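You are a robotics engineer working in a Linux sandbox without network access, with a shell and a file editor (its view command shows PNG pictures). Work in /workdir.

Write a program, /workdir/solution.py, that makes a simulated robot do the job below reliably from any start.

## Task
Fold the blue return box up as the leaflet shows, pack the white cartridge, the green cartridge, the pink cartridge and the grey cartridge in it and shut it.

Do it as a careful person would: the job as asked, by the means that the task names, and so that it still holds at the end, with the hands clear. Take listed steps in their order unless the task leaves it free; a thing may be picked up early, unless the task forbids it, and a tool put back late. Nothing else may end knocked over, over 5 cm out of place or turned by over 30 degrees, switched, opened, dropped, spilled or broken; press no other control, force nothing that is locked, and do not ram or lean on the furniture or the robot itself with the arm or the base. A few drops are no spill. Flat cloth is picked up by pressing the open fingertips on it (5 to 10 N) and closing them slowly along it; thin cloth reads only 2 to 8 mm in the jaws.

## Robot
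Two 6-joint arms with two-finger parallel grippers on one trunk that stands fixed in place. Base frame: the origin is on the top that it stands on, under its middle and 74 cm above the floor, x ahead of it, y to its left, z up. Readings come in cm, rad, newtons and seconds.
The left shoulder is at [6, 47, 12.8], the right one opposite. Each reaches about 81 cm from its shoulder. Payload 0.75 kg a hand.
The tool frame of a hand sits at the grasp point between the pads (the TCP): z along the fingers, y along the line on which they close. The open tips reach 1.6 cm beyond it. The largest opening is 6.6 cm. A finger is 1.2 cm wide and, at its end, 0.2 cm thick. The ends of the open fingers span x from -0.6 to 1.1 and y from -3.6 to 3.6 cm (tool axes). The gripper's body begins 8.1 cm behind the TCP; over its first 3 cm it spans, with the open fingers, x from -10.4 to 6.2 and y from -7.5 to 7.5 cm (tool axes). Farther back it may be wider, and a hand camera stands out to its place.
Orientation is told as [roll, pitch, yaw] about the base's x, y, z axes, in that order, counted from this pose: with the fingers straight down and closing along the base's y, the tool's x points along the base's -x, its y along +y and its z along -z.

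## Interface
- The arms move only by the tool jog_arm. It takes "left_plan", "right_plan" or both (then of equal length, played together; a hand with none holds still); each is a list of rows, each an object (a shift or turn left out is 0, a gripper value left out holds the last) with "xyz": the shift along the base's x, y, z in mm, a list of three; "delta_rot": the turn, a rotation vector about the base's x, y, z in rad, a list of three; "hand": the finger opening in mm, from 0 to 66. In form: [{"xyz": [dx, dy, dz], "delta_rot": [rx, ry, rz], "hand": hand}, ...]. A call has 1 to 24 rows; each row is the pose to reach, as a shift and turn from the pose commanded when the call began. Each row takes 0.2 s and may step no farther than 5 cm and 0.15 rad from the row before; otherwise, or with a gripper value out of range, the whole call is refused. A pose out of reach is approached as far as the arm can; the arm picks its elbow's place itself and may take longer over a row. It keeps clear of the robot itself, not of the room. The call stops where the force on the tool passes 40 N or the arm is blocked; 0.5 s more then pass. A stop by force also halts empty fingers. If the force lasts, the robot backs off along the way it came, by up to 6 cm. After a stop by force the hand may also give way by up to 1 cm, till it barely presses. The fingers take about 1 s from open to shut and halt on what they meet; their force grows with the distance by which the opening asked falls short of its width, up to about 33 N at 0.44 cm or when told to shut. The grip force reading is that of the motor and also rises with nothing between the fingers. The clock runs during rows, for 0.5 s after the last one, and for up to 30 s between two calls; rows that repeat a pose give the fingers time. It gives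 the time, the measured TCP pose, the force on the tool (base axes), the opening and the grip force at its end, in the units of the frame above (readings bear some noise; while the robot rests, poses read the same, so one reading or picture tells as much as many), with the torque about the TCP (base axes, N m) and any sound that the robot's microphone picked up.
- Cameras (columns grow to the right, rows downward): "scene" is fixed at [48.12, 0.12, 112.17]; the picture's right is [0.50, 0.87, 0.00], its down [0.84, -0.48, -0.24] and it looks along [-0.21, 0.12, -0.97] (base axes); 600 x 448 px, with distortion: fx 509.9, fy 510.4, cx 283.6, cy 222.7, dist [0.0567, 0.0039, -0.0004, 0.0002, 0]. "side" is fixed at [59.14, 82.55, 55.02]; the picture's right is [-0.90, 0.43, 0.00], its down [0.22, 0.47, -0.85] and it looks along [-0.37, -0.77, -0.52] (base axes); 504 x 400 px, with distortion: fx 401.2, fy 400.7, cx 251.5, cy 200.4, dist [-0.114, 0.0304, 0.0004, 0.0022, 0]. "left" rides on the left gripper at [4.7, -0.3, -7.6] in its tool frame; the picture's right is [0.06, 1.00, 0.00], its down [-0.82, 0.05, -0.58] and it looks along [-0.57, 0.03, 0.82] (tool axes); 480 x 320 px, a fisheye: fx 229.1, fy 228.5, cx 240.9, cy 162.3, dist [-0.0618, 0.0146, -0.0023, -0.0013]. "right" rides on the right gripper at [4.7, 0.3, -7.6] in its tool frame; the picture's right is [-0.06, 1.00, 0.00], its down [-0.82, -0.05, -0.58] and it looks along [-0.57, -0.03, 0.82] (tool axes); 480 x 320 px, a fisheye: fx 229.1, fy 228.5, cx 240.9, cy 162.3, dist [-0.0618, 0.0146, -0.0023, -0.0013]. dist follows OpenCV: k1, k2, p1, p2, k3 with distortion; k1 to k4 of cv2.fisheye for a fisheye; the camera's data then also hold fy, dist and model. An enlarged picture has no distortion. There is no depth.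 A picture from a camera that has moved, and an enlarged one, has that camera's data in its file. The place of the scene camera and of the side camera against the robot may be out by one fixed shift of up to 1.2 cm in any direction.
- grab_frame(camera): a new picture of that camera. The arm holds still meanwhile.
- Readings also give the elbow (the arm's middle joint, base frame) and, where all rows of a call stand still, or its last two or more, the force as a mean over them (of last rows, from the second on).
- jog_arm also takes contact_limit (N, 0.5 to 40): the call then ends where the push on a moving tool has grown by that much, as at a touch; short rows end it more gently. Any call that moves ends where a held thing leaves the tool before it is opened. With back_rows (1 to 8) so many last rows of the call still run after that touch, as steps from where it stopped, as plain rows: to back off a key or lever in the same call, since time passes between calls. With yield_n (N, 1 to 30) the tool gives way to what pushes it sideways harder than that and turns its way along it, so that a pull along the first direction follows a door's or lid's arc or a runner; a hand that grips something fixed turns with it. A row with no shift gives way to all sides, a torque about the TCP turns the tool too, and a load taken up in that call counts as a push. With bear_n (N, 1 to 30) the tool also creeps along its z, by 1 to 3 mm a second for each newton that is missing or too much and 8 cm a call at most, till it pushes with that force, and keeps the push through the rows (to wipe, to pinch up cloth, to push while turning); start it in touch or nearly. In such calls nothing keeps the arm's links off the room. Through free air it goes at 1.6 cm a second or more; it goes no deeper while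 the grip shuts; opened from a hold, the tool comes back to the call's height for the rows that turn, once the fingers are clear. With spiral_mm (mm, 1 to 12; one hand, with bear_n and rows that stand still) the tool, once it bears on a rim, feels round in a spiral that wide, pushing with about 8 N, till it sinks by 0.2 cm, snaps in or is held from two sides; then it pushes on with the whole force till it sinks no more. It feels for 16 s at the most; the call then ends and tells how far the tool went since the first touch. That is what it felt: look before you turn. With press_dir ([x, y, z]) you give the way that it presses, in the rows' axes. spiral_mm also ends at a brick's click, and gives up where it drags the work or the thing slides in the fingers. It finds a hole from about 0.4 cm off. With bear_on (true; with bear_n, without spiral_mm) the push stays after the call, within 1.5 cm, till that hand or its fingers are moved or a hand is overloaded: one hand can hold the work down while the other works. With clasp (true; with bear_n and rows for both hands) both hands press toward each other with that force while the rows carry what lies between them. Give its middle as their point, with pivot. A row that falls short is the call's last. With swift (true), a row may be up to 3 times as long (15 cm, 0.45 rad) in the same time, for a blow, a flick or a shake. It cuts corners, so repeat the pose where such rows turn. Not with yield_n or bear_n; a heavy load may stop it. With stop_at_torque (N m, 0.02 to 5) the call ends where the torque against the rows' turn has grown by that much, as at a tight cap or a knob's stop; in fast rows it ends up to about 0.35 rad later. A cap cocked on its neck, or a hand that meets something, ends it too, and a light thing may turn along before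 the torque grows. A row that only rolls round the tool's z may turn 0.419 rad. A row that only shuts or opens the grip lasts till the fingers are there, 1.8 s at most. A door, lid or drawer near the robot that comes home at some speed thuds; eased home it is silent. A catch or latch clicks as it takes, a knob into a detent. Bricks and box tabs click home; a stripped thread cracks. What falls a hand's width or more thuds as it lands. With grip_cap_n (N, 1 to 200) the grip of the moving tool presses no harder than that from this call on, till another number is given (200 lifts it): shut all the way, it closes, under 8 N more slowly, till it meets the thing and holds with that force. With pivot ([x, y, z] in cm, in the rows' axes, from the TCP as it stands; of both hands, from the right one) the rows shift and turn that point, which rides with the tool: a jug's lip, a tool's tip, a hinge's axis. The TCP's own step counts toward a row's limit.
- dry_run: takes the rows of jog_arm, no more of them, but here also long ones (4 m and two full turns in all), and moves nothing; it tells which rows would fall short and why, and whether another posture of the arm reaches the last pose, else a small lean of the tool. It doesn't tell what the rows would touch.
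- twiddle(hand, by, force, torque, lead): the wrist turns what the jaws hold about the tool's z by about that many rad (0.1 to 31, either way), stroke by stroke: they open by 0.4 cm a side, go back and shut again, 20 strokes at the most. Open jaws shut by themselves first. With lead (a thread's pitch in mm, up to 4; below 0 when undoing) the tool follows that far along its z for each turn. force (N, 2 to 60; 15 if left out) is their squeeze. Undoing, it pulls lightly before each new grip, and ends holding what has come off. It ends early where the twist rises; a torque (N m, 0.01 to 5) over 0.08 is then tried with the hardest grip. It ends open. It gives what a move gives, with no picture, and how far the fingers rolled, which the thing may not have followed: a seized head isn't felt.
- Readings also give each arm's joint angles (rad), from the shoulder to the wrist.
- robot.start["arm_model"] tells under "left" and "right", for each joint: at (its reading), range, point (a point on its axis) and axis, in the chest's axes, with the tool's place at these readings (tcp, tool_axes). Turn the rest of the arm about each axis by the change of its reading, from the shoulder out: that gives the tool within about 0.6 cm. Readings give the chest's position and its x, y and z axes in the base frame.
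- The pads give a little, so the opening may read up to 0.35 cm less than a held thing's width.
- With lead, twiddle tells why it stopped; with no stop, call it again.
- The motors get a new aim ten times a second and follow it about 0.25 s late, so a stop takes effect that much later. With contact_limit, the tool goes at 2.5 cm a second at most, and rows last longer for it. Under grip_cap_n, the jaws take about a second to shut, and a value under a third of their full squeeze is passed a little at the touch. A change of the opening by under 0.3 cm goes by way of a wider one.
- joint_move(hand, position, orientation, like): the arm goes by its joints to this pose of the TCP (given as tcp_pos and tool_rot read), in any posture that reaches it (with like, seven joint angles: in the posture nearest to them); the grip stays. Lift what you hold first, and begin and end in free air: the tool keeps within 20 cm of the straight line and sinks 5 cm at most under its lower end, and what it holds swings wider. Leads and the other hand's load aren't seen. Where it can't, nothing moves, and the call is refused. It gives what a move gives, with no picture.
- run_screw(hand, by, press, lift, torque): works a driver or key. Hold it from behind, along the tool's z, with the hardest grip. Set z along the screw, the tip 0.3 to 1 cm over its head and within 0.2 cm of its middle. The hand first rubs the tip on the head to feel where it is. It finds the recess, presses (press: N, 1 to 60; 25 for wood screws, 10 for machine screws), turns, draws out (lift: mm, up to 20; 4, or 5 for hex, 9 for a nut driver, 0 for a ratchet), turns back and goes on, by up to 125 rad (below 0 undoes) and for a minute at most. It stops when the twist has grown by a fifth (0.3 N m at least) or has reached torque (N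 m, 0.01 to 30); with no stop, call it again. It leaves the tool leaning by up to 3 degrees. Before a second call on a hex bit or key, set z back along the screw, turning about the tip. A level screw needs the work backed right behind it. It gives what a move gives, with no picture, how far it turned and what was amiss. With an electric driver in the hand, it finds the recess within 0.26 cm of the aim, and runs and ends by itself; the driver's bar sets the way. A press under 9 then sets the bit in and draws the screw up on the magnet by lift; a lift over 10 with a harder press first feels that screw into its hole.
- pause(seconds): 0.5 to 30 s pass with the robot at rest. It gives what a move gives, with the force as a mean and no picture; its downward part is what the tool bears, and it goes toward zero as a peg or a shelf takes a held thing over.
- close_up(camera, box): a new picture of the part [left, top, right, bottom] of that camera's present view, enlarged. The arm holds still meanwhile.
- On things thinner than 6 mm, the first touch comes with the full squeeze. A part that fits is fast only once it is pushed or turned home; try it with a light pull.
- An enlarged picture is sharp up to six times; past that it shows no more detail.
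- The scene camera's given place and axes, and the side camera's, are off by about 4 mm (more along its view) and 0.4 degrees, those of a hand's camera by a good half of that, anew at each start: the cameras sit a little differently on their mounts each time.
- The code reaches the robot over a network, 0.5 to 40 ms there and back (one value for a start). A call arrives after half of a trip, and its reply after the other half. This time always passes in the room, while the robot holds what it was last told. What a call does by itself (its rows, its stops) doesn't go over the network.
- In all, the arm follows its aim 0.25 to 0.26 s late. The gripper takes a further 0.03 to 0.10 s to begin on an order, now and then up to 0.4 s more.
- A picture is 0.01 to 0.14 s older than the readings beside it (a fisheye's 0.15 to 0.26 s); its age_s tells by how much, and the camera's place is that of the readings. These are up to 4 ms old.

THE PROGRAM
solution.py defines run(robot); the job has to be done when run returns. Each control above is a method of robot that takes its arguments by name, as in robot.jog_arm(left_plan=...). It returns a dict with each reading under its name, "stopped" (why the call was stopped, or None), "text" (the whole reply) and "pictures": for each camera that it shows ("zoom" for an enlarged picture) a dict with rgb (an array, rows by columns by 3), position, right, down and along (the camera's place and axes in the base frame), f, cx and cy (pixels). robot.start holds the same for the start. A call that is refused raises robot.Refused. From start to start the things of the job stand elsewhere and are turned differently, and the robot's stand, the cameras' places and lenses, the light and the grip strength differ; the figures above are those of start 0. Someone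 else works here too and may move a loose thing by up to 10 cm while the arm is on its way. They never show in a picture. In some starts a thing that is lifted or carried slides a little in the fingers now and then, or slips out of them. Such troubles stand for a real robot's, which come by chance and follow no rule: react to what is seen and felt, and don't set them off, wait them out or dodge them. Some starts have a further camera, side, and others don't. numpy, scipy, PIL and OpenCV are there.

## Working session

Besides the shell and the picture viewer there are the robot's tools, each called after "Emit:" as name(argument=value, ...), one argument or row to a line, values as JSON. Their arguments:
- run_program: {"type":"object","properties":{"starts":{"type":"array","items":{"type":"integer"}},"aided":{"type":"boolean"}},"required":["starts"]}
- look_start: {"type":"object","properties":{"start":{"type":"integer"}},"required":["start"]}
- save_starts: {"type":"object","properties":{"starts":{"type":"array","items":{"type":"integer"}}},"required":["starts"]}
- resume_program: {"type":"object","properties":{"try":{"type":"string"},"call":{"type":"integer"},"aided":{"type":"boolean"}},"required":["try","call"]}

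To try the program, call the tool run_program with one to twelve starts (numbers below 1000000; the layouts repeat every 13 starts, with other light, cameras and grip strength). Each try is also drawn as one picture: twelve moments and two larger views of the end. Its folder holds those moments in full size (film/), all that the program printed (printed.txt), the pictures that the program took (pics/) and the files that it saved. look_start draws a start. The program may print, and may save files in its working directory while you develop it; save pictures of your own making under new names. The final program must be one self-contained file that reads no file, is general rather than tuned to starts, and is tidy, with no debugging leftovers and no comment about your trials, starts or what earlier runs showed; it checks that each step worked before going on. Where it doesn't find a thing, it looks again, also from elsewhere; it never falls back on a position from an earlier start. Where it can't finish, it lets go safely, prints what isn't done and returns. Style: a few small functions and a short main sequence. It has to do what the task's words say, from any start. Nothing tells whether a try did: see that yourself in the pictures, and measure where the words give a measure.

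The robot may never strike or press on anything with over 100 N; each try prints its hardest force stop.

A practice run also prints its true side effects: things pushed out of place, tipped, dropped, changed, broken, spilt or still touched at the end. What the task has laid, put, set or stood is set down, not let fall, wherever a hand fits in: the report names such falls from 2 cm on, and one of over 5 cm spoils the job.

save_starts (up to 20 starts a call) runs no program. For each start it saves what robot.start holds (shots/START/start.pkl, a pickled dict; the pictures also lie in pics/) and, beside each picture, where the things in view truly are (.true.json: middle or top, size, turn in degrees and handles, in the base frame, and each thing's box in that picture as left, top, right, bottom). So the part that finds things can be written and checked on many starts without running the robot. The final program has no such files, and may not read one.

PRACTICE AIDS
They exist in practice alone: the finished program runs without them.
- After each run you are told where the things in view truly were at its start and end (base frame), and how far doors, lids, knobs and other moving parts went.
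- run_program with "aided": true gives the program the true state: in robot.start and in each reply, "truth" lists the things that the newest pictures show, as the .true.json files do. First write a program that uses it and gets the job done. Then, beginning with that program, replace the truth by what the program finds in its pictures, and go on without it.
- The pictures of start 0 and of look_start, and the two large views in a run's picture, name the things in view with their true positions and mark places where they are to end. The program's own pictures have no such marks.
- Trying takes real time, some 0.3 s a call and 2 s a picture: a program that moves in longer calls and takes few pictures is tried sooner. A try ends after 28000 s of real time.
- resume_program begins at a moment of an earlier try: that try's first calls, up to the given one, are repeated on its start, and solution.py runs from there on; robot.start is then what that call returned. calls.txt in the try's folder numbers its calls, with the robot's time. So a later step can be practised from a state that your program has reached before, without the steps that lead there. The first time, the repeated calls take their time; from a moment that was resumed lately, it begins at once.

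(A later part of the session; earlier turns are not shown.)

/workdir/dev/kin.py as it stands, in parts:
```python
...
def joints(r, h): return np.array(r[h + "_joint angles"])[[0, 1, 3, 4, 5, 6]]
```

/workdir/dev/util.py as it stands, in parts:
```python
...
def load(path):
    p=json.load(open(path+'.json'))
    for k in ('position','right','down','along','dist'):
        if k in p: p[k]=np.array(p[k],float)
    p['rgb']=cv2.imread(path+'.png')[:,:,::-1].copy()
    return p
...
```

```bash
cd /workdir; cat dev/kin.py dev/model.py; cat dev/e7.py; cat dev/util.py dev/m.py dev/mk.sh
```

```text
class Kin:
    def __init__(s, model, chest):
        k = [0, 1, 3, 4, 5, 6]
        s.at = np.array(model["at"])[k]; s.lim = np.array(model["range"])[k]
        s.pt = np.array(model["point"])[k] + chest; s.ax = np.array([unit(a) for a in np.array(model["axis"])[k]])
        s.tcp = np.array(model["tcp"]) + chest
        u, _, vt = np.linalg.svd(np.array(model["tool_axes"]).T); s.R = u @ vt
    def fk(s, q, full=False):
        R = np.eye(3); t = np.zeros(3); P = []; A = []
        for p, a, d in zip(s.pt, s.ax, q - s.at):
            P.append(R @ p + t); A.append(R @ a)
            Q = rv(a * d); t = t + R @ (p - Q @ p); R = R @ Q
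        p = R @ s.tcp + t; P = np.array(P); A = np.array(A)
        J = np.vstack([np.cross(A, p - P).T, A.T])
        return (p, R @ s.R, J, P) if full else (p, R @ s.R, J)
    def ik(s, p, R, q, it=40):
        q = np.array(q, float); W = np.array([1, 1, 1, 20, 20, 20.])
        for _ in range(it):
            a, A, J = s.fk(q); e = np.r_[p - a, logR(R @ A.T)] * W
            if np.abs(e).max() < 1e-3: break
            Jw = J * W[:, None]; d = np.linalg.solve(Jw.T @ Jw + .05 * np.eye(6), Jw.T @ e)
            q = np.clip(q + d * min(1, .4 / np.abs(d).max()), s.lim[:, 0], s.lim[:, 1])
        return q, np.abs(e).max()
def joints(r, h): return np.array(r[h + "_joint angles"])[[0, 1, 3, 4, 5, 6]]
CARD = 0.3
def box_panels():
    """name -> (parent, point on the crease, direction away from the crease, outline), all in the flat blank."""
    notch = [(1.1, -13.03), (.78, -12.25), (0, -11.93), (-.78, -12.25), (-1.1, -13.03)]
    def mirrored(half): return half + [(-u, v) for u, v in reversed(half)]
    panels = {
        "base": (None, (0, 0), (1, 0), mirrored([(10.8, -6.65), (10.8, 6.65)])),
        "front": ("base", (0, -6.65), (0, -1), [(-10.6, -13.03), (-10.6, -6.65), (10.6, -6.65), (10.6, -13.03)] + notch),
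        "back": ("base", (0, 6.65), (0, 1), mirrored([(10.6, 6.65), (10.6, 13.03)])),
        "lid": ("back", (0, 13.03), (0, 1), mirrored([(9.85, 13.03), (9.85, 26.05)])),
        "tuck": ("lid", (0, 26.0), (0, 1), mirrored([(9.45, 26.), (9.4, 30.), (8.85, 31.25), (7.5, 31.8)]))}
    ear = [(10.47, 7.), (16.45, 7.), (16.83, 7.35), (16.83, 11.2), (14.37, 12.56), (10.47, 12.84)]
    wing = [(9.73, 13.27), (10.7, 13.4), (11.6, 13.8), (12.95, 15.), (14.15, 16.8), (15.2, 18.8), (15.2, 23.5), (9.73, 25.4)]
    for s, k in ((1, "+"), (-1, "-")):
        for name, parent, u, outline in (
                ("outer", "base", 10.8, [(10.8, -6.83), (17.2, -6.83), (17.2, 6.83), (10.8, 6.83)]),
                ("top", "outer" + k, 17.13, [(17.13, -6.4), (17.77, -6.4), (17.77, 6.4), (17.13, 6.4)]),
                ("inner", "top" + k, 17.77, [(17.77, -6.4), (24.05, -6.1), (24.05, 6.1), (17.77, 6.4)]),
                ("back ear", "back", 10.47, ear),
                ("front ear", "front", 10.47, [(u, -v) for u, v in ear]),
                ("wing", "lid", 9.73, wing)):
            panels[name + k] = (parent, (s * u, 0), (s, 0), [(s * a, b) for a, b in outline])
    return panels
PANELS = box_panels()
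def panel_frames(angles):
    """name -> (R, t) that takes a point of the flat blank to its place in the box's frame (angles in degrees)."""
    out = {"base": (np.eye(3), np.zeros(3))}
    for name, (parent, at, away, _) in PANELS.items():
        if parent:
            R, t = out[parent]; c = np.array([*at, CARD / 2])
            Q = rv(np.cross([*away, 0], Z) * np.radians(angles.get(name, 0)))
            out[name] = (R @ Q, t + R @ (c - Q @ c))
    return out
def project(pic, X):
    d = np.asarray(X, float) - pic["position"]
    x, y, z = d @ pic["right"], d @ pic["down"], d @ pic["along"]
    if pic.get("model") == "fisheye":
        r = np.hypot(x, y) + 1e-9; t = np.arctan2(r, z); k = pic["dist"]
        t = t * (1 + k[0] * t**2 + k[1] * t**4 + k[2] * t**6 + k[3] * t**8)
        a, b = x / r * t, y / r * t
    else:
        z = np.maximum(z, 1e-3); a, b = x / z, y / z
        if "dist" in pic:
            k1, k2, p1, p2, k3 = pic["dist"]; r2 = a * a + b * b; s = 1 + r2 * (k1 + r2 * (k2 + r2 * k3))
            a, b = a * s + 2 * p1 * a * b + p2 * (r2 + 2 * a * a), b * s + p1 * (r2 + 2 * b * b) + 2 * p2 * a * b
    return np.stack([pic["f"] * a + pic["cx"], pic.get("fy", pic["f"]) * b + pic["cy"]], -1)
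def sample(img, uv):
    uv = np.asarray(uv, np.float32); flat = uv.reshape(-1, uv.shape[-2], 2) if uv.ndim > 2 else uv[None]
    out = cv2.remap(img, flat[..., 0], flat[..., 1], cv2.INTER_LINEAR)
    return out.reshape(uv.shape[:-1] + img.shape[2:])
def blueness(rgb):
    rgb = rgb.astype(np.float32)
    return (rgb[..., 2] - rgb[..., 0]) / (rgb[..., 2] + rgb[..., 0] + 12)
def place(pose):
    x, y, a = pose
    return rv(Z * a), np.array([x, y, 0.])
def outline_points(names, spacing=.5):
    """Points on the free edges of the flat blank's panels and their outward normals."""
    polys = {n: np.array(p[3], np.float32) for n, p in PANELS.items()}
    P, N = [], []
    for n in names:
        poly = polys[n]; sign = np.sign(cv2.contourArea(poly, True))
        for a, b in zip(poly, np.roll(poly, -1, 0)):
            L = np.linalg.norm(b - a); out = sign * np.array([b[1] - a[1], a[0] - b[0]]) / L
            for t in (np.arange(max(1, int(L / spacing))) + .5) / max(1, int(L / spacing)):
                p = a + t * (b - a)
                if all(cv2.pointPolygonTest(o, tuple(map(float, p + .6 * out)), False) < 0 for o in polys.values()):
                    P.append([*p, CARD]); N.append([*out, 0])
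    return np.array(P), np.array(N)
def find_edges(pic, X, N, reach):
    """Where the blue ends on the table, searched across the projected points: pixels, normals, which were found."""
    uv = project(pic, X); t = project(pic, X + .05 * np.cross(Z, N)) - uv
    n = np.stack([t[:, 1], -t[:, 0]], 1); n /= np.linalg.norm(n, axis=1, keepdims=True) + 1e-9
    n *= np.sign(((project(pic, X + .05 * N) - uv) * n).sum(1))[:, None]
    s = np.arange(-reach - 3, reach + 3.01, .5)
    line = sample(pic["rgb"].astype(np.float32), uv[:, None] + s[None, :, None] * n[:, None])
    blue = blueness(line); diff = line[..., 2] - line[..., 0]; bright = line[..., 0]
    step = (blue[:, :-12] > .22) & (blue[:, 12:] < .1) & (bright[:, 12:] > bright[:, :-12] + 10)
    drop = (diff[:, 4:-8] - diff[:, 8:-4]) * step * (1 - .3 * np.abs(s[6:-6]) / reach)
    k = drop.argmax(1); i = np.arange(len(k)); found = drop[i, k] > 8
    w = np.maximum(drop - .5 * drop[i, k][:, None], 0) * (np.abs(np.arange(drop.shape[1]) - k[:, None]) < 5)
    at = (w * s[6:-6]).sum(1) / (w.sum(1) + 1e-9)
    return uv + at[:, None] * n, n, found
def fit_outline(pics, world, x0, P, N, reaches, prior=None):
    """Adjusts x so that the outline, placed by world(x) -> (R, t), lies on the blue's edge."""
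    x = np.array(x0, float); share = 0
    for reach in reaches:
        R, t = world(x); seen = [find_edges(p, P @ R.T + t, N @ R.T, reach) for p in pics]
        def res(y):
            R, t = world(y)
            r = [((project(p, P[ok] @ R.T + t) - e[ok]) * n[ok]).sum(1) for p, (e, n, ok) in zip(pics, seen)]
            return np.concatenate(r + ([] if prior is None else [(y - x0) / prior]))
        if sum(ok.sum() for _, _, ok in seen) < 12: return x, 0
        sol = least_squares(res, x, loss="cauchy", f_scale=max(.7, reach / 6), max_nfev=15); x = sol.x
        share = (np.abs(sol.fun) < 1.2).sum()
    return x, share
def find_blank(pic):
    """The flat blank's (x, y, yaw) from a picture of the whole table."""
    cell = .5; xs = np.arange(-30, 75, cell); ys = np.arange(-60, 60, cell)
    grid = np.stack([*np.meshgrid(xs, ys, indexing="ij"), np.full((len(xs), len(ys)), CARD)], -1)
    rgb = sample(pic["rgb"], project(pic, grid)); blue = blueness(rgb)
    top = np.where(blue > .25, 1, np.where(rgb[..., 0] > 90, -1, -.1)).astype(np.float32)
    best = (-1e9,)
    for yaw in np.radians(np.arange(0, 360, 4)):
        mask = np.zeros((141, 141), np.float32)
        for *_, poly in PANELS.values():
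            cv2.fillPoly(mask, [np.round((np.array(poly) @ rv(Z * yaw)[:2, :2].T / cell + 70)[:, ::-1]).astype(np.int32)], 1)
        score = cv2.matchTemplate(top, 2 * mask - cv2.dilate(mask, np.ones((9, 9))), cv2.TM_CCORR)
        i, j = np.unravel_index(score.argmax(), score.shape)
        best = max(best, (score[i, j] / mask.sum(), xs[i + 70], ys[j + 70], yaw))
    return fit_outline([pic], place, best[1:], *outline_points(PANELS), (8, 4, 3)) + (best[0],)
def run(robot):
    b = Bot(robot); B, U, V = boxframe(b)
    L, h = "left", "right"
    RL = frame(-Z - .3 * U, -V)
    b.go(L, B(0, 0, 20), RL, g=6.6); b.go(L, tipped(B(0, 0, 2), RL)); b.go(L, tipped(B(0, 0, -1.2), RL), n=5)
    b.go(L, b.cmd[L][0] - 6 * V + 4 * U, n=12); b.show(L); b.call("grab_frame", camera="scene"); B, U, V = boxframe(b)
    off = (0.25, 3.3, 1.6)
    def look(tag):
        r = b.call("close_up", camera=h, box=[230, 60, 410, 180])
        s = {t["name"][16:]: t["now"] for t in r["truth"] if "now" in t}
        print(b.n, tag, "tip", (b.pose(h)[0] + b.pose(h)[1] @ off - B(0, 0, 0)) @ np.c_[U, V, Z], [s.get("left " + k) for k in ("inner wall", "wall top", "outer wall")], b.last[h + "_ft_force"], b.last[L + "_ft_force"], b.truth["box"]["centre"])
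    for deg in (58, 40):
        t = np.radians(deg)
        R = frame(-Z * np.cos(t) + U * np.sin(t), -U - Z)
        T = lambda u, v, z: tipped(B(u, v, z), R, off)
        b.go(h, T(-25.5, 0, 6), R, g=6.6)
        b.go(h, T(-25.2, 0, -.9), n=6); look("down")
        for k in range(4):
            b.go(L, b.cmd[L][0] - 1.1 * U, n=3); look("drag")
        p, R = b.cmd[h]
        b.rows({h: [(p + u * U + z * Z, R, None) for u, z in ((.2, 1.2), (.4, 2.2), (.6, 3.2))]}); look("up")
        b.go(h, p - 2 * U + 6 * Z, n=3); look("off")
        b.go(L, b.cmd[L][0] + 4.4 * U, n=6); b.call("grab_frame", camera="scene")
        B, U, V = boxframe(b)
    b.save()
import json, cv2, numpy as np, glob
def load(path):
    p=json.load(open(path+'.json'))
    for k in ('position','right','down','along','dist'):
        if k in p: p[k]=np.array(p[k],float)
    p['rgb']=cv2.imread(path+'.png')[:,:,::-1].copy()
    return p
def project(p,X):
    X=np.asarray(X,float); d=X-p['position']
    x,y,z=d@p['right'],d@p['down'],d@p['along']
    m=p.get('model')
    if m=='fisheye':
        r=np.hypot(x,y)+1e-9; th=np.arctan2(r,z); k=p['dist']
        td=th*(1+k[0]*th**2+k[1]*th**4+k[2]*th**6+k[3]*th**8)
        a,b=x/r*td,y/r*td
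    else:
        a,b=x/z,y/z
        if m=='radial':
            k1,k2,p1,p2,k3=p['dist']; r2=a*a+b*b; s=1+k1*r2+k2*r2*r2+k3*r2**3
            a,b=a*s+2*p1*a*b+p2*(r2+2*a*a), b*s+p1*(r2+2*b*b)+2*p2*a*b
    return np.stack([p['f']*a+p['cx'],p.get('fy',p['f'])*b+p['cy']],-1)
def ray(p,uv):
    uv=np.asarray(uv,float).reshape(-1,1,2)
    K=np.array([[p['f'],0,p['cx']],[0,p.get('fy',p['f']),p['cy']],[0,0,1]])
    m=p.get('model')
    if m=='fisheye': n=cv2.fisheye.undistortPoints(uv,K,np.array(p['dist']))
    else: n=cv2.undistortPoints(uv,K,np.array(p['dist']) if m=='radial' else None)
    n=n.reshape(-1,2)
    d=n[:,:1]*p['right']+n[:,1:]*p['down']+p['along']
    return d/np.linalg.norm(d,axis=1,keepdims=True)
def tri(ps,uvs):
    A=np.zeros((3,3));b=np.zeros(3)
    for p,uv in zip(ps,uvs):
        d=ray(p,uv)[0];M=np.eye(3)-np.outer(d,d);A+=M;b+=M@p['position']
    return np.linalg.solve(A,b)
def mont(ims,cols,size=None,labels=None):
    h=max(i.shape[0] for i in ims);w=max(i.shape[1] for i in ims)
    out=[]
    for k,i in enumerate(ims):
        o=np.zeros((h,w,3),np.uint8);o[:i.shape[0],:i.shape[1]]=i
        if size: o=cv2.resize(o,(size,int(h*size/w)),interpolation=cv2.INTER_AREA)
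        if labels: cv2.putText(o,str(labels[k]),(4,16),0,0.55,(0,255,255),2)
        out.append(o)
    while len(out)%cols: out.append(out[0]*0)
    return np.vstack([np.hstack(out[r:r+cols]) for r in range(0,len(out),cols)])
#!/usr/bin/env python3
# m.py [run-prefix|last] cols size pattern...   -> view/a.png
import sys,glob,os,cv2
sys.path.insert(0,'/workdir/dev')
from util import mont
r=sys.argv[1]
d=sorted(glob.glob('/workdir/runs/*'),key=lambda s:int(os.path.basename(s).split('_')[0]))[-1] if r=='last' else glob.glob(f'/workdir/runs/{r}_*')[0]
cols,size=int(sys.argv[2]),int(sys.argv[3])
fs=[]
for p in sys.argv[4:]:
    fs+=sorted(glob.glob(f'{d}/{p}.png' if '/' in p else f'{d}/pics/{p}.png'))
cv2.imwrite(os.environ.get('O','/workdir/view/a.png'),mont([cv2.imread(f) for f in fs],cols,size or None,[os.path.basename(f)[:-4] for f in fs]))
print(d,len(fs))
#!/bin/bash
cd /workdir/dev; cat lib.py $(for a in "$@"; do echo $a.py; done) > ../solution.py; python3 -m py_compile ../solution.py
```

View /workdir/start0/pics/000_scene.png

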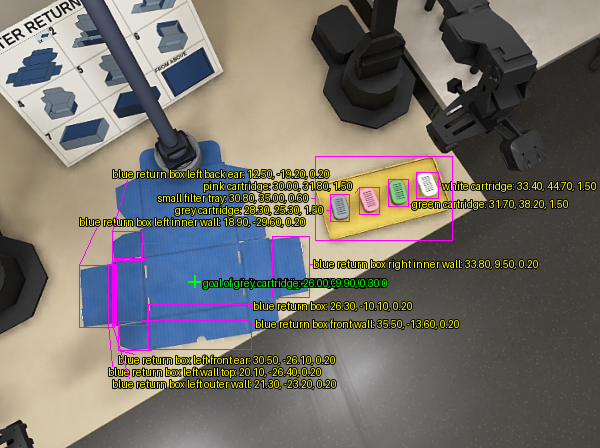

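```bash
cd /workdir; cat dev/e9.py; cat dev/id2.py; python3 dev/id2.py 2>&1 | head -70
```

```text
def run(robot):
    b = Bot(robot); rng = np.random.default_rng(0)
    K = {h: Kin(robot.start["arm_model"][h], np.array([0, 0, 12.8])) for h in SIDES}
    out = []
    for i in range(60):
        T = {}
        for h, s in (("left", 1), ("right", -1)):
            if i % 3 == 0:
                p = np.array([rng.uniform(22, 42), s * rng.uniform(9, 20), rng.uniform(12, 20)])
                z = unit([rng.uniform(-.4, .4), -s * rng.uniform(0.2, 1.), -1]); R = frame(z, rv(z * rng.uniform(-.8, .8)) @ np.array([s, 0, 0.]))
            else:
                d = 3 if i % 3 == 1 else .7
                p = b.cmd[h][0] + rng.uniform(-d, d, 3); R = b.cmd[h][1]
            T[h] = (p, R)
        n = max(len(b.seg(b.cmd[h], T[h], None, 1.5, .08)) for h in SIDES)
        paths = {h: b.seg(b.cmd[h], T[h], None, n=n) for h in SIDES}
        q0 = {h: joints(b.last, h) for h in SIDES}
        r = b.rows(paths)
        for h in SIDES:
            q = q0[h]; qs = []
            for p, R, _ in paths[h]: q, _ = K[h].ik(p, R, q); qs.append(q)
            qm, _ = K[h].ik(*b.pose(h), joints(r, h))
            out.append((h, i, q0[h], np.array(qs), qm, b.pose(h), T[h], r["stopped"], r[h + "_ft_force"]))
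            if i % 6 == 0: b.call("grab_frame", camera=h)
    pickle.dump(out, open("arm.pkl", "wb")); b.save()
exec(open('/workdir/dev/lib.py').read()); exec(open('/workdir/dev/kin.py').read())
np.set_printoptions(precision=2, suppress=True, linewidth=200)
o=pickle.load(open('/workdir/runs/012_start2/arm.pkl','rb')); S=pickle.load(open('/workdir/shots/2/start.pkl','rb'))
K={h:Kin(S['arm_model'][h],np.array([0,0,12.8])) for h in SIDES}
for hh in SIDES:
  rows=[]
  for h,i,q0,qs,qm,P,T,st,F in o:
    if h!=hh: continue
    p,R,J,Pj=K[h].fk(qm,True); A=J[3:].T
    com=p-10*R[:,2]
    g=np.array([np.cross(A[j],com-Pj[j])[2] for j in range(6)])/10   # height gained per rad
    gx=np.array([np.cross(A[j],R[:,0])[2] for j in range(6)])
    prev=qs[max(0,len(qs)-4)] if len(qs)>3 else q0
    rows.append((qm-qs[-1],qm-q0,qs[-1]-prev,g,gx,qm,J,P[0]-T[0]))
  E,M,D,G,GX,Q,J,EP=[np.array(x) for x in zip(*rows)]
  pred=np.zeros_like(E)
  for j in range(6):
    s=np.clip(np.where(np.abs(M[:,j])>.1,D[:,j]*10,M[:,j])/.006,-1,1)
    X=np.c_[s,G[:,j],s*np.abs(G[:,j]),GX[:,j]*(j>2),np.ones(len(s)),Q[:,j]]
    c=np.linalg.lstsq(X,E[:,j]*1000,rcond=1e-6)[0]; pred[:,j]=X@c/1000
    print(hh,j,c,'rms',np.std(E[:,j])*1000//.1/10,'->',np.std(E[:,j]-pred[:,j])*1000//.1/10)
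  res=np.einsum('nij,nj->ni',J[:,:3],E-pred); print('cart',np.sqrt((EP**2).mean(0)),'->',np.sqrt((res**2).mean(0)),np.abs(res).max(0))
left 0 [-3.55 -0.    0.    0.   -1.69 -6.92] rms 4.5 -> 3.0
left 1 [-3.25 13.79 -3.92 -0.   60.55 53.18] rms 16.1 -> 8.3
left 2 [ -1.28 -11.21  -1.88  -0.   -12.37  -8.65] rms 11.0 -> 8.2
left 3 [ -3.56 -57.6    1.68  -1.66  21.65  21.03] rms 8.9 -> 5.9
left 4 [ -4.71 -21.44   4.24 -29.35   9.39   7.78] rms 11.6 -> 4.4
left 5 [   -4.14 39416.32   860.93    46.98   -21.37   -15.37] rms 10.2 -> 6.4
cart [0.27 0.23 0.69] -> [0.22 0.1  0.35] [0.48 0.25 1.26]
right 0 [-4.02  0.    0.    0.   -2.12 -6.84] rms 5.8 -> 3.7
right 1 [ 8.14 -3.81 -6.72 -0.   -4.63 17.08] rms 15.2 -> 6.5
right 2 [-15.22   3.13   1.93   0.    12.95  -0.71] rms 9.6 -> 5.3
right 3 [ -1.26 -41.06  -1.62 -20.74  11.41   8.29] rms 10.1 -> 5.9
right 4 [ -3.91 -19.31  -0.74 -22.51   1.18  10.39] rms 9.4 -> 4.3
right 5 [   -5.67 87815.33 22986.01     0.18   -25.22    -7.61] rms 12.1 -> 7.5
cart [0.21 0.18 0.71] -> [0.18 0.1  0.26] [0.44 0.23 1.24]
```

```bash
cd /workdir; python3 - <<'E'
import pickle,numpy as np
s=pickle.load(open('shots/0/start.pkl','rb'))
print(s['arm_model'])
print([k for k in s])
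E
cat start0/pics/000_scene.json | head -50; ls runs/012_start2 runs/011_start1
```

```text
{'left': {'at': [0.20403, -0.2426, 0.0, 1.53554, -0.00035, 1.85651, 0.20385], 'range': [[-3.05433, 3.05433], [-1.81514, 1.22173], [0.0, 0.0], [0.03491, 3.10669], [-3.05433, 3.05433], [-1.8326, 2.19911], [-3.05433, 3.05433]], 'point': [[6.0, 47.0, -4.8], [6.0, 47.0, 0.0], [6.0, 47.0, 0.0], [4.61, 47.29, 30.56], [23.44, 43.39, 36.04], [32.86, 41.45, 38.78], [32.78, 41.47, 28.31]], 'axis': [[0.0, 0.0, -1.0], [0.2025, 0.9793, 0.0], [0.0, 0.0, 0.0], [0.2025, 0.9793, 0.0], [-0.9417, 0.1948, -0.2742], [0.2024, 0.9793, 0.0003], [0.0077, -0.0019, 1.0]], 'slides': [False, False, False, False, False, False, False], 'tcp': [32.71, 41.48, 18.81], 'tool_axes': [[-1.0, -0.0008, 0.0069], [-0.0008, 1.0, 0.0019], [-0.0069, 0.0019, -1.0]]}, 'right': {'at': [0.00035, -0.06685, 0.0, 1.72892, 0.0007, 1.49208, -0.00332], 'range': [[-3.05433, 3.05433], [-1.81514, 1.22173], [0.0, 0.0], [0.03491, 3.10669], [-3.05433, 3.05433], [-1.8326, 2.19911], [-3.05433, 3.05433]], 'point': [[6.0, -47.0, -4.8], [6.0, -47.0, 0.0], [6.0, -47.0, 0.0], [9.94, -47.0, 30.33], [29.85, -46.99, 28.51], [39.81, -46.99, 27.6], [39.68, -46.98, 17.13]], 'axis': [[0.0, 0.0, 1.0], [-0.0004, 1.0, 0.0], [0.0, 0.0, 0.0], [-0.0004, 1.0, 0.0], [0.9958, 0.0004, -0.091], [-0.0003, 1.0, 0.0008], [-0.0125, 0.0008, -0.9999]], 'slides': [False, False, False, False, False, False, False], 'tcp': [39.57, -46.97, 7.63], 'tool_axes': [[-0.9999, -0.0028, 0.0117], [-0.0028, 1.0, 0.0008], [-0.0117, 0.0008, -0.9999]]}}
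['stopped', 'text', 't', 'left_tcp_pos', 'left_tool_rot', 'left_ft_force', 'left_wrist_torque', 'left_finger_gap', 'left_finger_force', 'left_joint angles', 'left_elbow', 'right_tcp_pos', 'right_tool_rot', 'right_ft_force', 'right_wrist_torque', 'right_finger_gap', 'right_finger_force', 'right_joint angles', 'right_elbow', 'chest position', 'chest axes', 'pictures', 'arm_model']
{"position": [48.12, 0.12, 112.17], "right": [0.4978, 0.8673, 0.0], "down": [0.8415, -0.4831, -0.2418], "along": [-0.2097, 0.1204, -0.9703], "f": 509.9, "cx": 283.6, "cy": 222.7, "fy": 510.4, "dist": [0.0567, 0.0039, -0.0004, 0.0002, 0], "model": "radial", "age_s": 0.026}runs/011_start1:
calls.txt
film
film.png
log.pkl
pics
printed.txt
solution.py

runs/012_start2:
arm.pkl
calls.txt
film
film.png
log.pkl
pics
printed.txt
solution.py
```

```bash
cd /workdir; mkdir -p dev/old; cp dev/lib.py dev/old/lib0.py; cat > dev/lib.py <<'E'
import numpy as np
import cv2
from scipy.optimize import least_squares
from scipy.spatial.transform import Rotation

X, Y, Z = np.eye(3)
SIDES = ("left", "right")
SHOULDER = {"left": np.array([6, 47, 12.8]), "right": np.array([6, -47, 12.8])}
UPPER_ARM, FOREARM, WRIST = 30.6, 30.0, 20.0
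TIP = 1.6
OPEN = 6.6


def unit(v):
    return np.asarray(v, float) / np.linalg.norm(v)


def rot(v):
    return Rotation.from_rotvec(v).as_matrix()


def rotvec(R):
    return Rotation.from_matrix(R).as_rotvec()


def frame(z, y):
    """Tool axes with the fingers along z, closing as nearly along y as they can."""
    z = unit(z)
    y = unit(y - z * (z @ y))
    return np.column_stack([np.cross(y, z), y, z])


def heavy_joints(side, p, R):
    """Angles of waist, shoulder and elbow at a tool pose, and the tool's twist for a turn of each."""
    d = p - WRIST * R[:, 2] - SHOULDER[side]
    out = unit([d[0], d[1], 0])
    far = min(np.linalg.norm(d), UPPER_ARM + FOREARM - .01)
    lift = np.arctan2(d[2], d @ out) + np.arccos((UPPER_ARM**2 + far**2 - FOREARM**2) / (2 * UPPER_ARM * far))
    bend = np.arccos((UPPER_ARM**2 + FOREARM**2 - far**2) / (2 * UPPER_ARM * FOREARM))
    elbow = SHOULDER[side] + UPPER_ARM * (np.cos(lift) * out + np.sin(lift) * Z)
    axis = np.cross(out, Z)
    twists = [np.r_[np.cross(a, p - c), a] for a, c in ((Z, SHOULDER[side]), (axis, SHOULDER[side]), (axis, elbow))]
    return np.array([np.arctan2(d[1], d[0]), lift, bend]), np.array(twists).T


class Arm:
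    """One arm's aim, with an allowance for the sag and the friction of its soft joints."""

    def __init__(self, side, reading):
        self.side = side
        self.read(reading)
        self.aim = self.sent = self.pose
        self.sag, self.drag = np.zeros(6), np.zeros(3)

    def read(self, reading):
        rpy = reading[self.side + "_tool_rot"]
        self.pose = np.array(reading[self.side + "_tcp_pos"]), Rotation.from_euler("xyz", rpy).as_matrix() @ np.diag([-1., 1, -1])
        self.force = np.array(reading[self.side + "_ft_force"])
        self.gap = reading[self.side + "_finger_gap"]

    def friction(self, pose):
        reach = np.linalg.norm((pose[0] - 10 * pose[1][:, 2] - SHOULDER[self.side])[:2])
        return heavy_joints(self.side, *pose)[1] @ (self.drag * [.0035, .00033 * reach, .007])

    def command(self, p, R):
        """The pose to ask for so that the tool gets from its last aim to this one."""
        turn = heavy_joints(self.side, p, R)[0] - heavy_joints(self.side, *self.aim)[0]
        self.drag = np.clip(self.drag + turn / .002, -1, 1)
        self.aim = p, R
        extra = self.sag + self.friction(self.aim)
        return p + extra[:3], rot(extra[3:]) @ R

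    def learn(self):
        """In free air: takes the present pose as the aim and keeps what it lags behind the command."""
        self.aim = p, R = self.pose
        self.sag = np.r_[self.sent[0] - p, rotvec(self.sent[1] @ R.T)] - self.friction(self.pose)


def line(a, b, step=3., turn=.1, rows=1):
    """Poses from a (left out) to b."""
    w = rotvec(b[1] @ a[1].T)
    n = int(np.ceil(max(rows, np.linalg.norm(b[0] - a[0]) / step, np.linalg.norm(w) / turn)))
    return [(a[0] + (b[0] - a[0]) * k / n, rot(w * k / n) @ a[1]) for k in range(1, n + 1)]


class Bot:
    def __init__(self, robot):
        self.robot = robot
        self.arms = {side: Arm(side, robot.start) for side in SIDES}
        self.last = robot.start

    def call(self, name, **args):
        reply = getattr(self.robot, name)(**args)
        if "left_tcp_pos" in reply:
            self.last = reply
            for arm in self.arms.values():
                arm.read(reply)
        return reply

    def play(self, paths, gaps=None, **options):
        """Runs the hands through lists of poses; returns why it was stopped, if it was."""
        count = max(map(len, paths.values()))
        for first in range(0, count, 24):
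            plans, ends = {}, {}
            for side, path in paths.items():
                arm, rows = self.arms[side], []
                before = arm.sent
                for k in range(first, min(first + 24, count)):
                    p, R = arm.command(*path[min(k, len(path) - 1)])
                    d, w = p - before[0], rotvec(R @ before[1].T)
                    share = min(1, 4.9 / (np.linalg.norm(d) + 1e-9), .148 / (np.linalg.norm(w) + 1e-9))
                    before = before[0] + share * d, rot(share * w) @ before[1]
                    rows.append({"xyz": (10 * (before[0] - arm.sent[0])).tolist(), "delta_rot": rotvec(before[1] @ arm.sent[1].T).tolist()})
                    if side in (gaps or {}):
                        rows[-1]["hand"] = 10. * np.broadcast_to(gaps[side], count)[k]
                plans[side + "_plan"], ends[side] = rows, before
            stopped = self.call("jog_arm", **plans, **options)["stopped"]
            for side in paths:
                arm = self.arms[side]
                arm.sent = ends[side]
                if stopped:
                    arm.sent = arm.aim = arm.pose
            if stopped:
                return stopped

    def move(self, side, poses, gap=None, step=3., **options):
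        """Straight lines through the poses."""
        path = [self.arms[side].aim]
        for pose in poses:
            path += line(path[-1], pose, step)
        return self.play({side: path[1:]}, None if gap is None else {side: gap}, **options)

    def settle(self, side, within=.12):
        """In free air: makes up for what the tool still lacks of its aim."""
        arm = self.arms[side]
        goal = arm.aim
        for _ in range(4):
            arm.learn()
            if np.linalg.norm(goal[0] - arm.pose[0]) < within:
                break
            self.play({side: [goal] * 2})
        else:
            arm.learn()
E
cat > dev/dbg.py <<'E'
import pickle
np.set_printoptions(precision=2, suppress=True, linewidth=200)
rv = rot
_call = Bot.call
def dbg_call(s, name, **kw):
    r = _call(s, name, **kw); s.n = getattr(s, "n", 0) + 1
    dbg_note(s, r)
    if r.get("stopped"): print("STOP", s.n, r["stopped"])
    return r
def dbg_note(s, r):
    if not hasattr(s, "truth"): s.truth = {}
    for t in r.get("truth") or []: s.truth[t["name"].replace("blue return box ", "").replace("blue return ", "")] = t
Bot.call = dbg_call
def show(b, h, tag=""):
    a = b.arms[h]
    print(getattr(b, "n", 0), tag, h, "p", a.pose[0], "err", a.pose[0] - a.aim[0], "F", a.force, "gap", a.gap, "t", round(b.last["t"]))
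def tipped(tip, R, off=(0, 0, 1.6)):
    return np.array(tip, float) - R @ np.array(off, float), R
def boxframe(b):
    t = b.truth["box"]; c = np.array(t["centre"]); c[2] = 0; a = np.radians(t["yaw"])
    U = np.array([np.cos(a), np.sin(a), 0]); V = np.cross(Z, U)
    return (lambda u, v, z: c + u * U + v * V + z * Z), U, V
SHORT = {"front wall": "F", "back wall": "B", "left outer wall": "o-", "left wall top": "t-", "left inner wall": "i-", "right outer wall": "o+", "right wall top": "t+", "right inner wall": "i+",
         "left front ear": "fe-", "right front ear": "fe+", "left back ear": "be-", "right back ear": "be+"}
def angles(b, r, tag=""):
    s = {SHORT.get(t["name"][16:], t["name"][16:]): t["now"] for t in r.get("truth", []) if "now" in t}
    print(getattr(b, "n", 0), tag, " ".join(f"{k}={v:.0f}" for k, v in s.items() if abs(v) > .7), [(t["centre"], t["yaw"], t["tilt"]) for t in r.get("truth", []) if t["name"] == "blue return box"])
def zoom(b, cam, P, half):
    if not hasattr(b, "cams"): b.cams = dict(b.robot.start.get("pictures") or {})
    if cam not in b.cams or cam in SIDES: b.cams.update(b.call("grab_frame", camera=cam)["pictures"])
    p = b.cams[cam]
    d = np.array(P) - p["position"]; z = d @ p["along"]
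    u, v = p["f"] * (d @ p["right"]) / z + p["cx"], p["f"] * (d @ p["down"]) / z + p["cy"]
    k = p["f"] * half / z
    return b.call("close_up", camera=cam, box=[int(u - k), int(v - k * .75), int(u + k), int(v + k * .75)])
def begin(robot):
    b = Bot(robot); dbg_note(b, robot.start)
    if "box" not in b.truth: b.call("grab_frame", camera="scene")
    return b
E
cat > dev/e10.py <<'E'
def run(robot):
    b = begin(robot); B, U, V = boxframe(b)
    L, h = "left", "right"
    RL = frame(-Z - .3 * U, -V)
    b.move(L, [(B(0, 0, 20), RL), tipped(B(0, 0, 2), RL)], gap=6.6); show(b, L); b.settle(L); show(b, L)
    b.move(L, [tipped(B(0, 0, -.5), RL)], step=.5); show(b, L, "pressed")
    b.move(L, [tipped(B(4, -5, -.5), RL)], step=.6); show(b, L, "dragged"); angles(b, b.call("grab_frame", camera="scene")); B, U, V = boxframe(b)
    off = (0.25, 3.3, 1.6)
    def look(tag):
        r = b.call("close_up", camera=h, box=[230, 60, 410, 180])
        print("  tip", (b.arms[h].pose[0] + b.arms[h].pose[1] @ (.25, b.arms[h].gap / 2, 1.6) - B(0, 0, 0)) @ np.c_[U, V, Z], b.arms[h].force, b.arms[h].gap)
        angles(b, r, tag)
    for deg in (58,):
        t = np.radians(deg)
        R = frame(-Z * np.cos(t) + U * np.sin(t), -U - Z)
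        T = lambda u, v, z: tipped(B(u, v, z), R, off)
        b.move(h, [T(-25, 0, 8), T(-25, 0, 1.5)], gap=6.6); show(b, h); b.settle(h); show(b, h)
        b.move(h, [T(-25, 0, -.1)], step=.4); show(b, h); look("down")
        b.move(h, [T(-23.6, 0, -.1)], step=.3); show(b, h); look("in")
        for g in (5.5, 4, 2.5, 1):
            b.play({h: [b.arms[h].aim] * 2}, {h: g}); look("close")
        angles(b, b.call("grab_frame", camera="scene"))
E
dev/mk.sh dbg e10
```

```text
(no output)
```

Emit:
run_program(
  starts=[1],
  aided=true,
)

```text
start 1: the program ran to its end; ended at 31 s after 25 calls; force stops 0; side effects: filter box is still touched; filter box left inner is still touched; picture: runs/013_start1/film.png
truly, at the start (base frame, cm): blue return box middle [24.1, -5.6, 0.2], turned 91.0 degrees; white cartridge middle [12.6, 25.0, 1.5], turned -71.0 degrees; blue return box inside top [23.7, -5.6, 0.3], turned 91.0 degrees; green cartridge middle [19.0, 26.8, 1.5], turned -77.0 degrees; pink cartridge middle [25.5, 28.7, 1.5], turned -71.0 degrees; grey cartridge middle [31.9, 30.5, 1.5], turned -77.0 degrees; blue return box left inner wall middle [24.7, -26.5, 0.2], turned to 0.0 degrees (shut 90.0, open 0.0); small filter tray middle [22.3, 27.8, 0.6], turned -74.0 degrees; blue return box left wall top middle [24.6, -23.0, 0.2], turned to 0.0 degrees (shut 90.0, open 0.0); blue return box left front ear middle [34.1, -18.8, 0.2], turned to -0.0 degrees (shut 90.0, open 0.0); blue return box left outer wall middle [24.5, -19.6, 0.2], turned to 0.0 degrees (shut 90.0, open 0.0); blue return box right inner wall middle [23.6, 15.4, 0.2], turned to 0.0 degrees (shut 90.0, open 0.0); blue return box left back ear middle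 [14.8, -19.3, 0.2], turned to 0.0 degrees (shut 90.0, open 0.0); blue return box right wall top middle [23.7, 11.9, 0.2], turned to 0.0 degrees (shut 90.0, open 0.0); blue return box right front ear middle [33.5, 8.2, 0.2], turned to -0.0 degrees (shut 90.0, open 0.0)
truly, at the end (base frame, cm): blue return box middle [27.7, -2.1, 0.2], turned 93.0 degrees; white cartridge middle [12.4, 26.1, 1.5], turned -72.0 degrees; blue return box inside top [27.3, -2.1, 0.3], turned 93.0 degrees; green cartridge middle [18.9, 27.8, 1.5], turned -79.0 degrees; pink cartridge middle [25.4, 29.4, 1.5], turned -73.0 degrees; grey cartridge middle [31.9, 31.0, 1.5], turned -79.0 degrees; blue return box left inner wall middle [28.6, -22.8, 1.5], turned to 7.9 degrees (shut 90.0, open 0.0); blue return box left wall top middle [28.5, -19.5, 0.5], turned to 8.1 degrees (shut 90.0, open 0.0); blue return box front wall middle [37.4, -1.6, 0.2], turned to 0.0 degrees (shut 90.0, open 0.0); blue return box left outer wall middle [28.3, -16.0, 0.3], turned to 2.2 degrees (shut 90.0, open 0.0); blue return box back wall middle [17.9, -2.5, 0.2], turned to 0.0 degrees (shut 90.0, open 0.0); blue return box right outer wall middle [27.0, 11.9, 0.2], turned to 0.0 degrees (shut 90.0, open 0.0); blue return box right front ear middle [36.7, 11.8, 0.2], turned to 0.0 degrees (shut 90.0, open 0.0); blue return box left back ear middle [18.6, -16.0, 0.2], turned to 0.0 degrees (shut 90.0, open 0.0); blue return box left front ear middle [38.0, -15.1, 0.2], turned to 0.0 degrees (shut 90.0, open 0.0); blue return box right wall top middle [26.9, 15.4, 0.2], turned to 0.1 degrees (shut 90.0, open 0.0)
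truly, parts that move: blue return box left inner wall turns from 90 (shut) to 0 (open) degrees: 0 at the start, 0 to 7.9 on the way, 7.9 at the end; blue return box left wall top turns from 90 (shut) to 0 (open) degrees: 0 at the start, 0 to 8.1 on the way, 8.1 at the end; blue return box left front ear turns from 90 (shut) to 0 (open) degrees: -0 at the start, -0 to -0 on the way, 0 at the end; blue return box left outer wall turns from 90 (shut) to 0 (open) degrees: 0 at the start, 0 to 2.2 on the way, 2.2 at the end; blue return box right inner wall turns from 90 (shut) to 0 (open) degrees: 0 at the start, 0 to 0 on the way, 0 at the end; blue return box left back ear turns from 90 (shut) to 0 (open) degrees: 0 at the start, 0 to 0 on the way, 0 at the end; blue return box right wall top turns from 90 (shut) to 0 (open) degrees: 0 at the start, 0 to 0.1 on the way, 0.1 at the end; blue return box right front ear turns from 90 (shut) to 0 (open) degrees: -0 at the start, -0 to -0 on the way, 0 at the end
1  left p [23.78 -4.68  2.66] err [-0.31  0.46 -0.87] F [ 0.8 -3.9  5.1] gap 6.59 t 5
5  left p [24.17 -5.    3.67] err [0. 0. 0.] F [  6.  -18.5  -2.1] gap 6.59 t 9
6 pressed left p [24.19 -5.23  2.18] err [ 0.1  -0.09  1.15] F [ 2.8 -4.  14.4] gap 6.59 t 11
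7 dragged left p [28.71 -1.56  2.24] err [-0.31 -0.51  1.21] F [  4.9 -15.6   2.4] gap 6.59 t 14
8   [([27.6, -3.2, 0.2], 92.0, 0)]
10  right p [ 27.84 -27.78   5.54] err [-0.37  0.02  0.39] F [ 3.5 -0.4  4.8] gap 6.59 t 22
12  right p [ 28.22 -27.78   5.04] err [0. 0. 0.] F [ 9.5  1.5 -6.6] gap 6.59 t 24
13  right p [ 28.28 -27.92   3.84] err [ 0.07 -0.12  0.29] F [3.7 0.1 5.3] gap 6.59 t 25
  tip [-25.12  -0.1    0.2 ] [3.7 0.1 5.3] 6.59
14 down  [([27.7, -3.1, 0.2], 92.0, 0)]
15  right p [ 28.18 -26.56   3.65] err [ 0.02 -0.16  0.1 ] F [-7.3 -6.6  5.6] gap 6.59 t 27
  tip [-23.75  -0.03   0.01] [-7.3 -6.6  5.6] 6.59
16 in  [([27.7, -3.1, 0.2], 92.0, 0)]
  tip [-23.58  -0.2    0.36] [-8.3 -6.3  3.7] 5.55
18 close i-=1 t-=1 [([27.8, -2.9, 0.2], 92.0, 0)]
  tip [-23.22  -0.21   0.96] [-6.6 -6.2  1.6] 4.06
20 close i-=2 t-=2 o-=2 [([27.7, -2.6, 0.2], 92.0, 0)]
  tip [-22.73  -0.29   1.66] [-2.4 -6.9  1.6] 2.48
22 close i-=5 t-=5 o-=2 [([27.7, -2.3, 0.2], 93.0, 0)]
  tip [-22.36  -0.28   2.26] [-3.6 -5.4  1.7] 0.97
24 close i-=8 t-=8 o-=2 [([27.7, -2.1, 0.2], 93.0, 0)]
25  i-=8 t-=8 o-=2 [([27.7, -2.1, 0.2], 93.0, 0)]
```

```bash
cd /workdir
cat > dev/e11.py <<'E'
def run(robot):
    b = begin(robot); B, U, V = boxframe(b)
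    L, h = "left", "right"
    RL = frame(-Z - .4 * U, U)
    off = (0.25, 3.3, 1.6)
    RL = frame(-Z - .4 * U, -V)
    b.move(L, [(B(4, 3, 20), RL), tipped(B(4, 3.2, 2), RL)], gap=5); b.settle(L)
    b.move(L, [tipped(B(4, 3.2, -.8), RL)], step=.5); show(b, L, "pressed")
    def look(tag, cam=h):
        r = b.call("close_up", camera=h, box=[130, 20, 450, 233]) if cam == h else zoom(b, cam, B(0, -6, 2), 22)
        print("  tip", (b.arms[h].pose[0] + b.arms[h].pose[1] @ (.25, b.arms[h].gap / 2, 1.6) - B(0, 0, 0)) @ np.c_[U, V, Z], b.arms[h].force, b.arms[h].gap)
        angles(b, r, tag)
    t = np.radians(58)
    R = frame(-Z * np.cos(t) + U * np.sin(t), -U - Z)
    T = lambda u, v, z, g=6.6: tipped(B(u, v, z), R, (.25, g / 2, 1.6))
    v = -9.6
    b.move(h, [T(-18, v, 8), T(-18, v, 1.5)], gap=6.6); b.settle(h)
    b.move(h, [T(-18, v, -.1)], step=.4)
    b.move(h, [T(-16.4, v, -.1)], step=.3); look("in")
    b.play({h: [b.arms[h].aim] * 6}, {h: np.linspace(5.5, .3, 6)}); look("close")
    b.move(h, [T(-14.2, v, 4.6, .3)], step=.4); look("more")
    b.move(h, [T(-19, v, 5.2, .3)], step=1); look("off")
    b.move(h, [T(-18.5, v, .5)], gap=6.6); b.settle(h); look("down")
    b.move(h, [T(-14, -10.8, .4), T(-11.5, -11, 1), T(-8.5, -11, 1.6)], step=.7); look("under")
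    for a in (45, 90):
        b.move(h, [T(-8.5, -6.65 - 4.6 * np.cos(k), 4.6 * np.sin(k)) for k in np.radians(np.arange(a - 20, a + 1, 10))], step=1); look("sweep"); look("", "side")
E
dev/mk.sh dbg e11
```

```text
(no output)
```

Emit:
run_program(
  starts=[1],
  aided=true,
)

```text
start 1: the program ran to its end; ended at 42 s after 34 calls; force stops 0; side effects: filter box is still touched; picture: runs/014_start1/film.png
truly, at the start (base frame, cm): blue return box middle [24.1, -5.6, 0.2], turned 91.0 degrees; white cartridge middle [12.6, 25.0, 1.5], turned -71.0 degrees; blue return box inside top [23.7, -5.6, 0.3], turned 91.0 degrees; green cartridge middle [19.0, 26.8, 1.5], turned -77.0 degrees; pink cartridge middle [25.5, 28.7, 1.5], turned -71.0 degrees; grey cartridge middle [31.9, 30.5, 1.5], turned -77.0 degrees; blue return box left inner wall middle [24.7, -26.5, 0.2], turned to 0.0 degrees (shut 90.0, open 0.0); small filter tray middle [22.3, 27.8, 0.6], turned -74.0 degrees; blue return box left wall top middle [24.6, -23.0, 0.2], turned to 0.0 degrees (shut 90.0, open 0.0); blue return box left front ear middle [34.1, -18.8, 0.2], turned to -0.0 degrees (shut 90.0, open 0.0); blue return box left outer wall middle [24.5, -19.6, 0.2], turned to 0.0 degrees (shut 90.0, open 0.0); blue return box right inner wall middle [23.6, 15.4, 0.2], turned to 0.0 degrees (shut 90.0, open 0.0); blue return box left back ear middle [14.8, -19.3, 0.2], turned to 0.0 degrees (shut 90.0, open 0.0); blue return box right wall top middle [23.7, 11.9, 0.2], turned to 0.0 degrees (shut 90.0, open 0.0); blue return box right front ear middle [33.5, 8.2, 0.2], turned to -0.0 degrees (shut 90.0, open 0.0)
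truly, at the end (base frame, cm): blue return box middle [24.4, -6.0, 0.2], turned 92.0 degrees; white cartridge middle [12.6, 25.0, 1.5], turned -71.0 degrees; blue return box inside top [24.0, -6.1, 0.3], turned 92.0 degrees; green cartridge middle [19.0, 26.8, 1.5], turned -77.0 degrees; pink cartridge middle [25.5, 28.7, 1.5], turned -71.0 degrees; grey cartridge middle [31.9, 30.5, 1.5], turned -77.0 degrees; blue return box back wall middle [14.6, -6.5, 0.2], turned to 0.0 degrees (shut 90.0, open 0.0); blue return box right outer wall middle [23.8, 7.9, 0.2], turned to 0.0 degrees (shut 90.0, open 0.0); blue return box left front ear middle [34.7, -19.1, 0.2], turned to 0.4 degrees (shut 90.0, open 0.0); blue return box right back ear middle [14.2, 7.0, 0.2], turned to 0.0 degrees (shut 90.0, open 0.0); blue return box front wall middle [34.2, -5.6, 0.2], turned to 0.0 degrees (shut 90.0, open 0.0); blue return box left outer wall middle [25.0, -20.0, 0.2], turned to 0.1 degrees (shut 90.0, open 0.0); blue return box right wall top middle [23.6, 11.4, 0.2], turned to -0.0 degrees (shut 90.0, open 0.0); blue return box left wall top middle [25.2, -23.5, 0.2], turned to 0.0 degrees (shut 90.0, open 0.0); blue return box right front ear middle [33.5, 7.9, 0.2], turned to 0.0 degrees (shut 90.0, open 0.0); blue return box right inner wall middle [23.5, 14.9, 0.2], turned to -0.0 degrees (shut 90.0, open 0.0)
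truly, parts that move: blue return box left inner wall turns from 90 (shut) to 0 (open) degrees: 0 at the start, 0 to 0 on the way, 0 at the end; blue return box left wall top turns from 90 (shut) to 0 (open) degrees: 0 at the start, 0 to 0 on the way, 0 at the end; blue return box left front ear turns from 90 (shut) to 0 (open) degrees: -0 at the start, -0 to 0.4 on the way, 0.4 at the end; blue return box left outer wall turns from 90 (shut) to 0 (open) degrees: 0 at the start, 0 to 0.1 on the way, 0.1 at the end; blue return box right inner wall turns from 90 (shut) to 0 (open) degrees: 0 at the start, 0 to 0 on the way, -0 at the end; blue return box left back ear turns from 90 (shut) to 0 (open) degrees: 0 at the start, 0 to 0 on the way, 0 at the end; blue return box right wall top turns from 90 (shut) to 0 (open) degrees: 0 at the start, 0 to 0 on the way, -0 at the end; blue return box right front ear turns from 90 (shut) to 0 (open) degrees: -0 at the start, -0 to -0 on the way, 0 at the end
6 pressed left p [21.04 -1.37  2.24] err [ 0.22 -0.31  1.55] F [ 2.4 -0.6 20.5] gap 5.02 t 11
  tip [-16.81  -9.74   0.21] [ -8.1 -10.    5.6] 6.59
14 in  [([24.4, -6.1, 0.2], 92.0, 0)]
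  tip [-14.73  -9.44   2.8 ] [-8.3 -3.4  2.6] 0.24
16 close  [([24.4, -6.0, 0.2], 92.0, 0)]
  tip [-14.21  -9.46   4.64] [-0.9 -1.5 -7.3] 0.24
18 more  [([24.4, -6.0, 0.2], 92.0, 0)]
  tip [-19.02  -9.59   5.3 ] [10.5  3.2 -6. ] 0.24
20 off  [([24.4, -6.0, 0.2], 92.0, 0)]
  tip [-18.47  -9.45   0.41] [10.7  1.3 -6.3] 6.61
26 down  [([24.4, -6.0, 0.2], 92.0, 0)]
  tip [ -8.63 -11.04   1.45] [-9.1 -7.   3.5] 6.61
28 under  [([24.4, -6.0, 0.2], 92.0, 0)]
  tip [ -8.58 -10.09   3.12] [10.5  5.6 -6.2] 6.61
30 sweep  [([24.4, -6.0, 0.2], 92.0, 0)]
  tip [ -8.58 -10.09   3.12] [10.5  5.6 -6.2] 6.61
31   [([24.4, -6.0, 0.2], 92.0, 0)]
  tip [-8.49 -6.66  4.5 ] [11.9  4.9 -4.5] 6.61
33 sweep  [([24.4, -6.0, 0.2], 92.0, 0)]
  tip [-8.49 -6.66  4.5 ] [11.9  4.9 -4.5] 6.61
34   [([24.4, -6.0, 0.2], 92.0, 0)]
```

```bash
cd /workdir; ls runs/014_start1/pics; python3 dev/m.py last 3 520 '*zoom*'
```

```text
000_left.json
000_left.png
000_right.json
000_right.png
000_scene.json
000_scene.png
000_side.json
000_side.png
018_zoom.json
018_zoom.png
021_zoom.json
021_zoom.png
023_zoom.json
023_zoom.png
025_zoom.json
025_zoom.png
032_zoom.json
032_zoom.png
035_zoom.json
035_zoom.png
037_zoom.json
037_zoom.png
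038_zoom.json
038_zoom.png
040_zoom.json
040_zoom.png
041_zoom.json
041_zoom.png
/workdir/runs/014_start1 10
```

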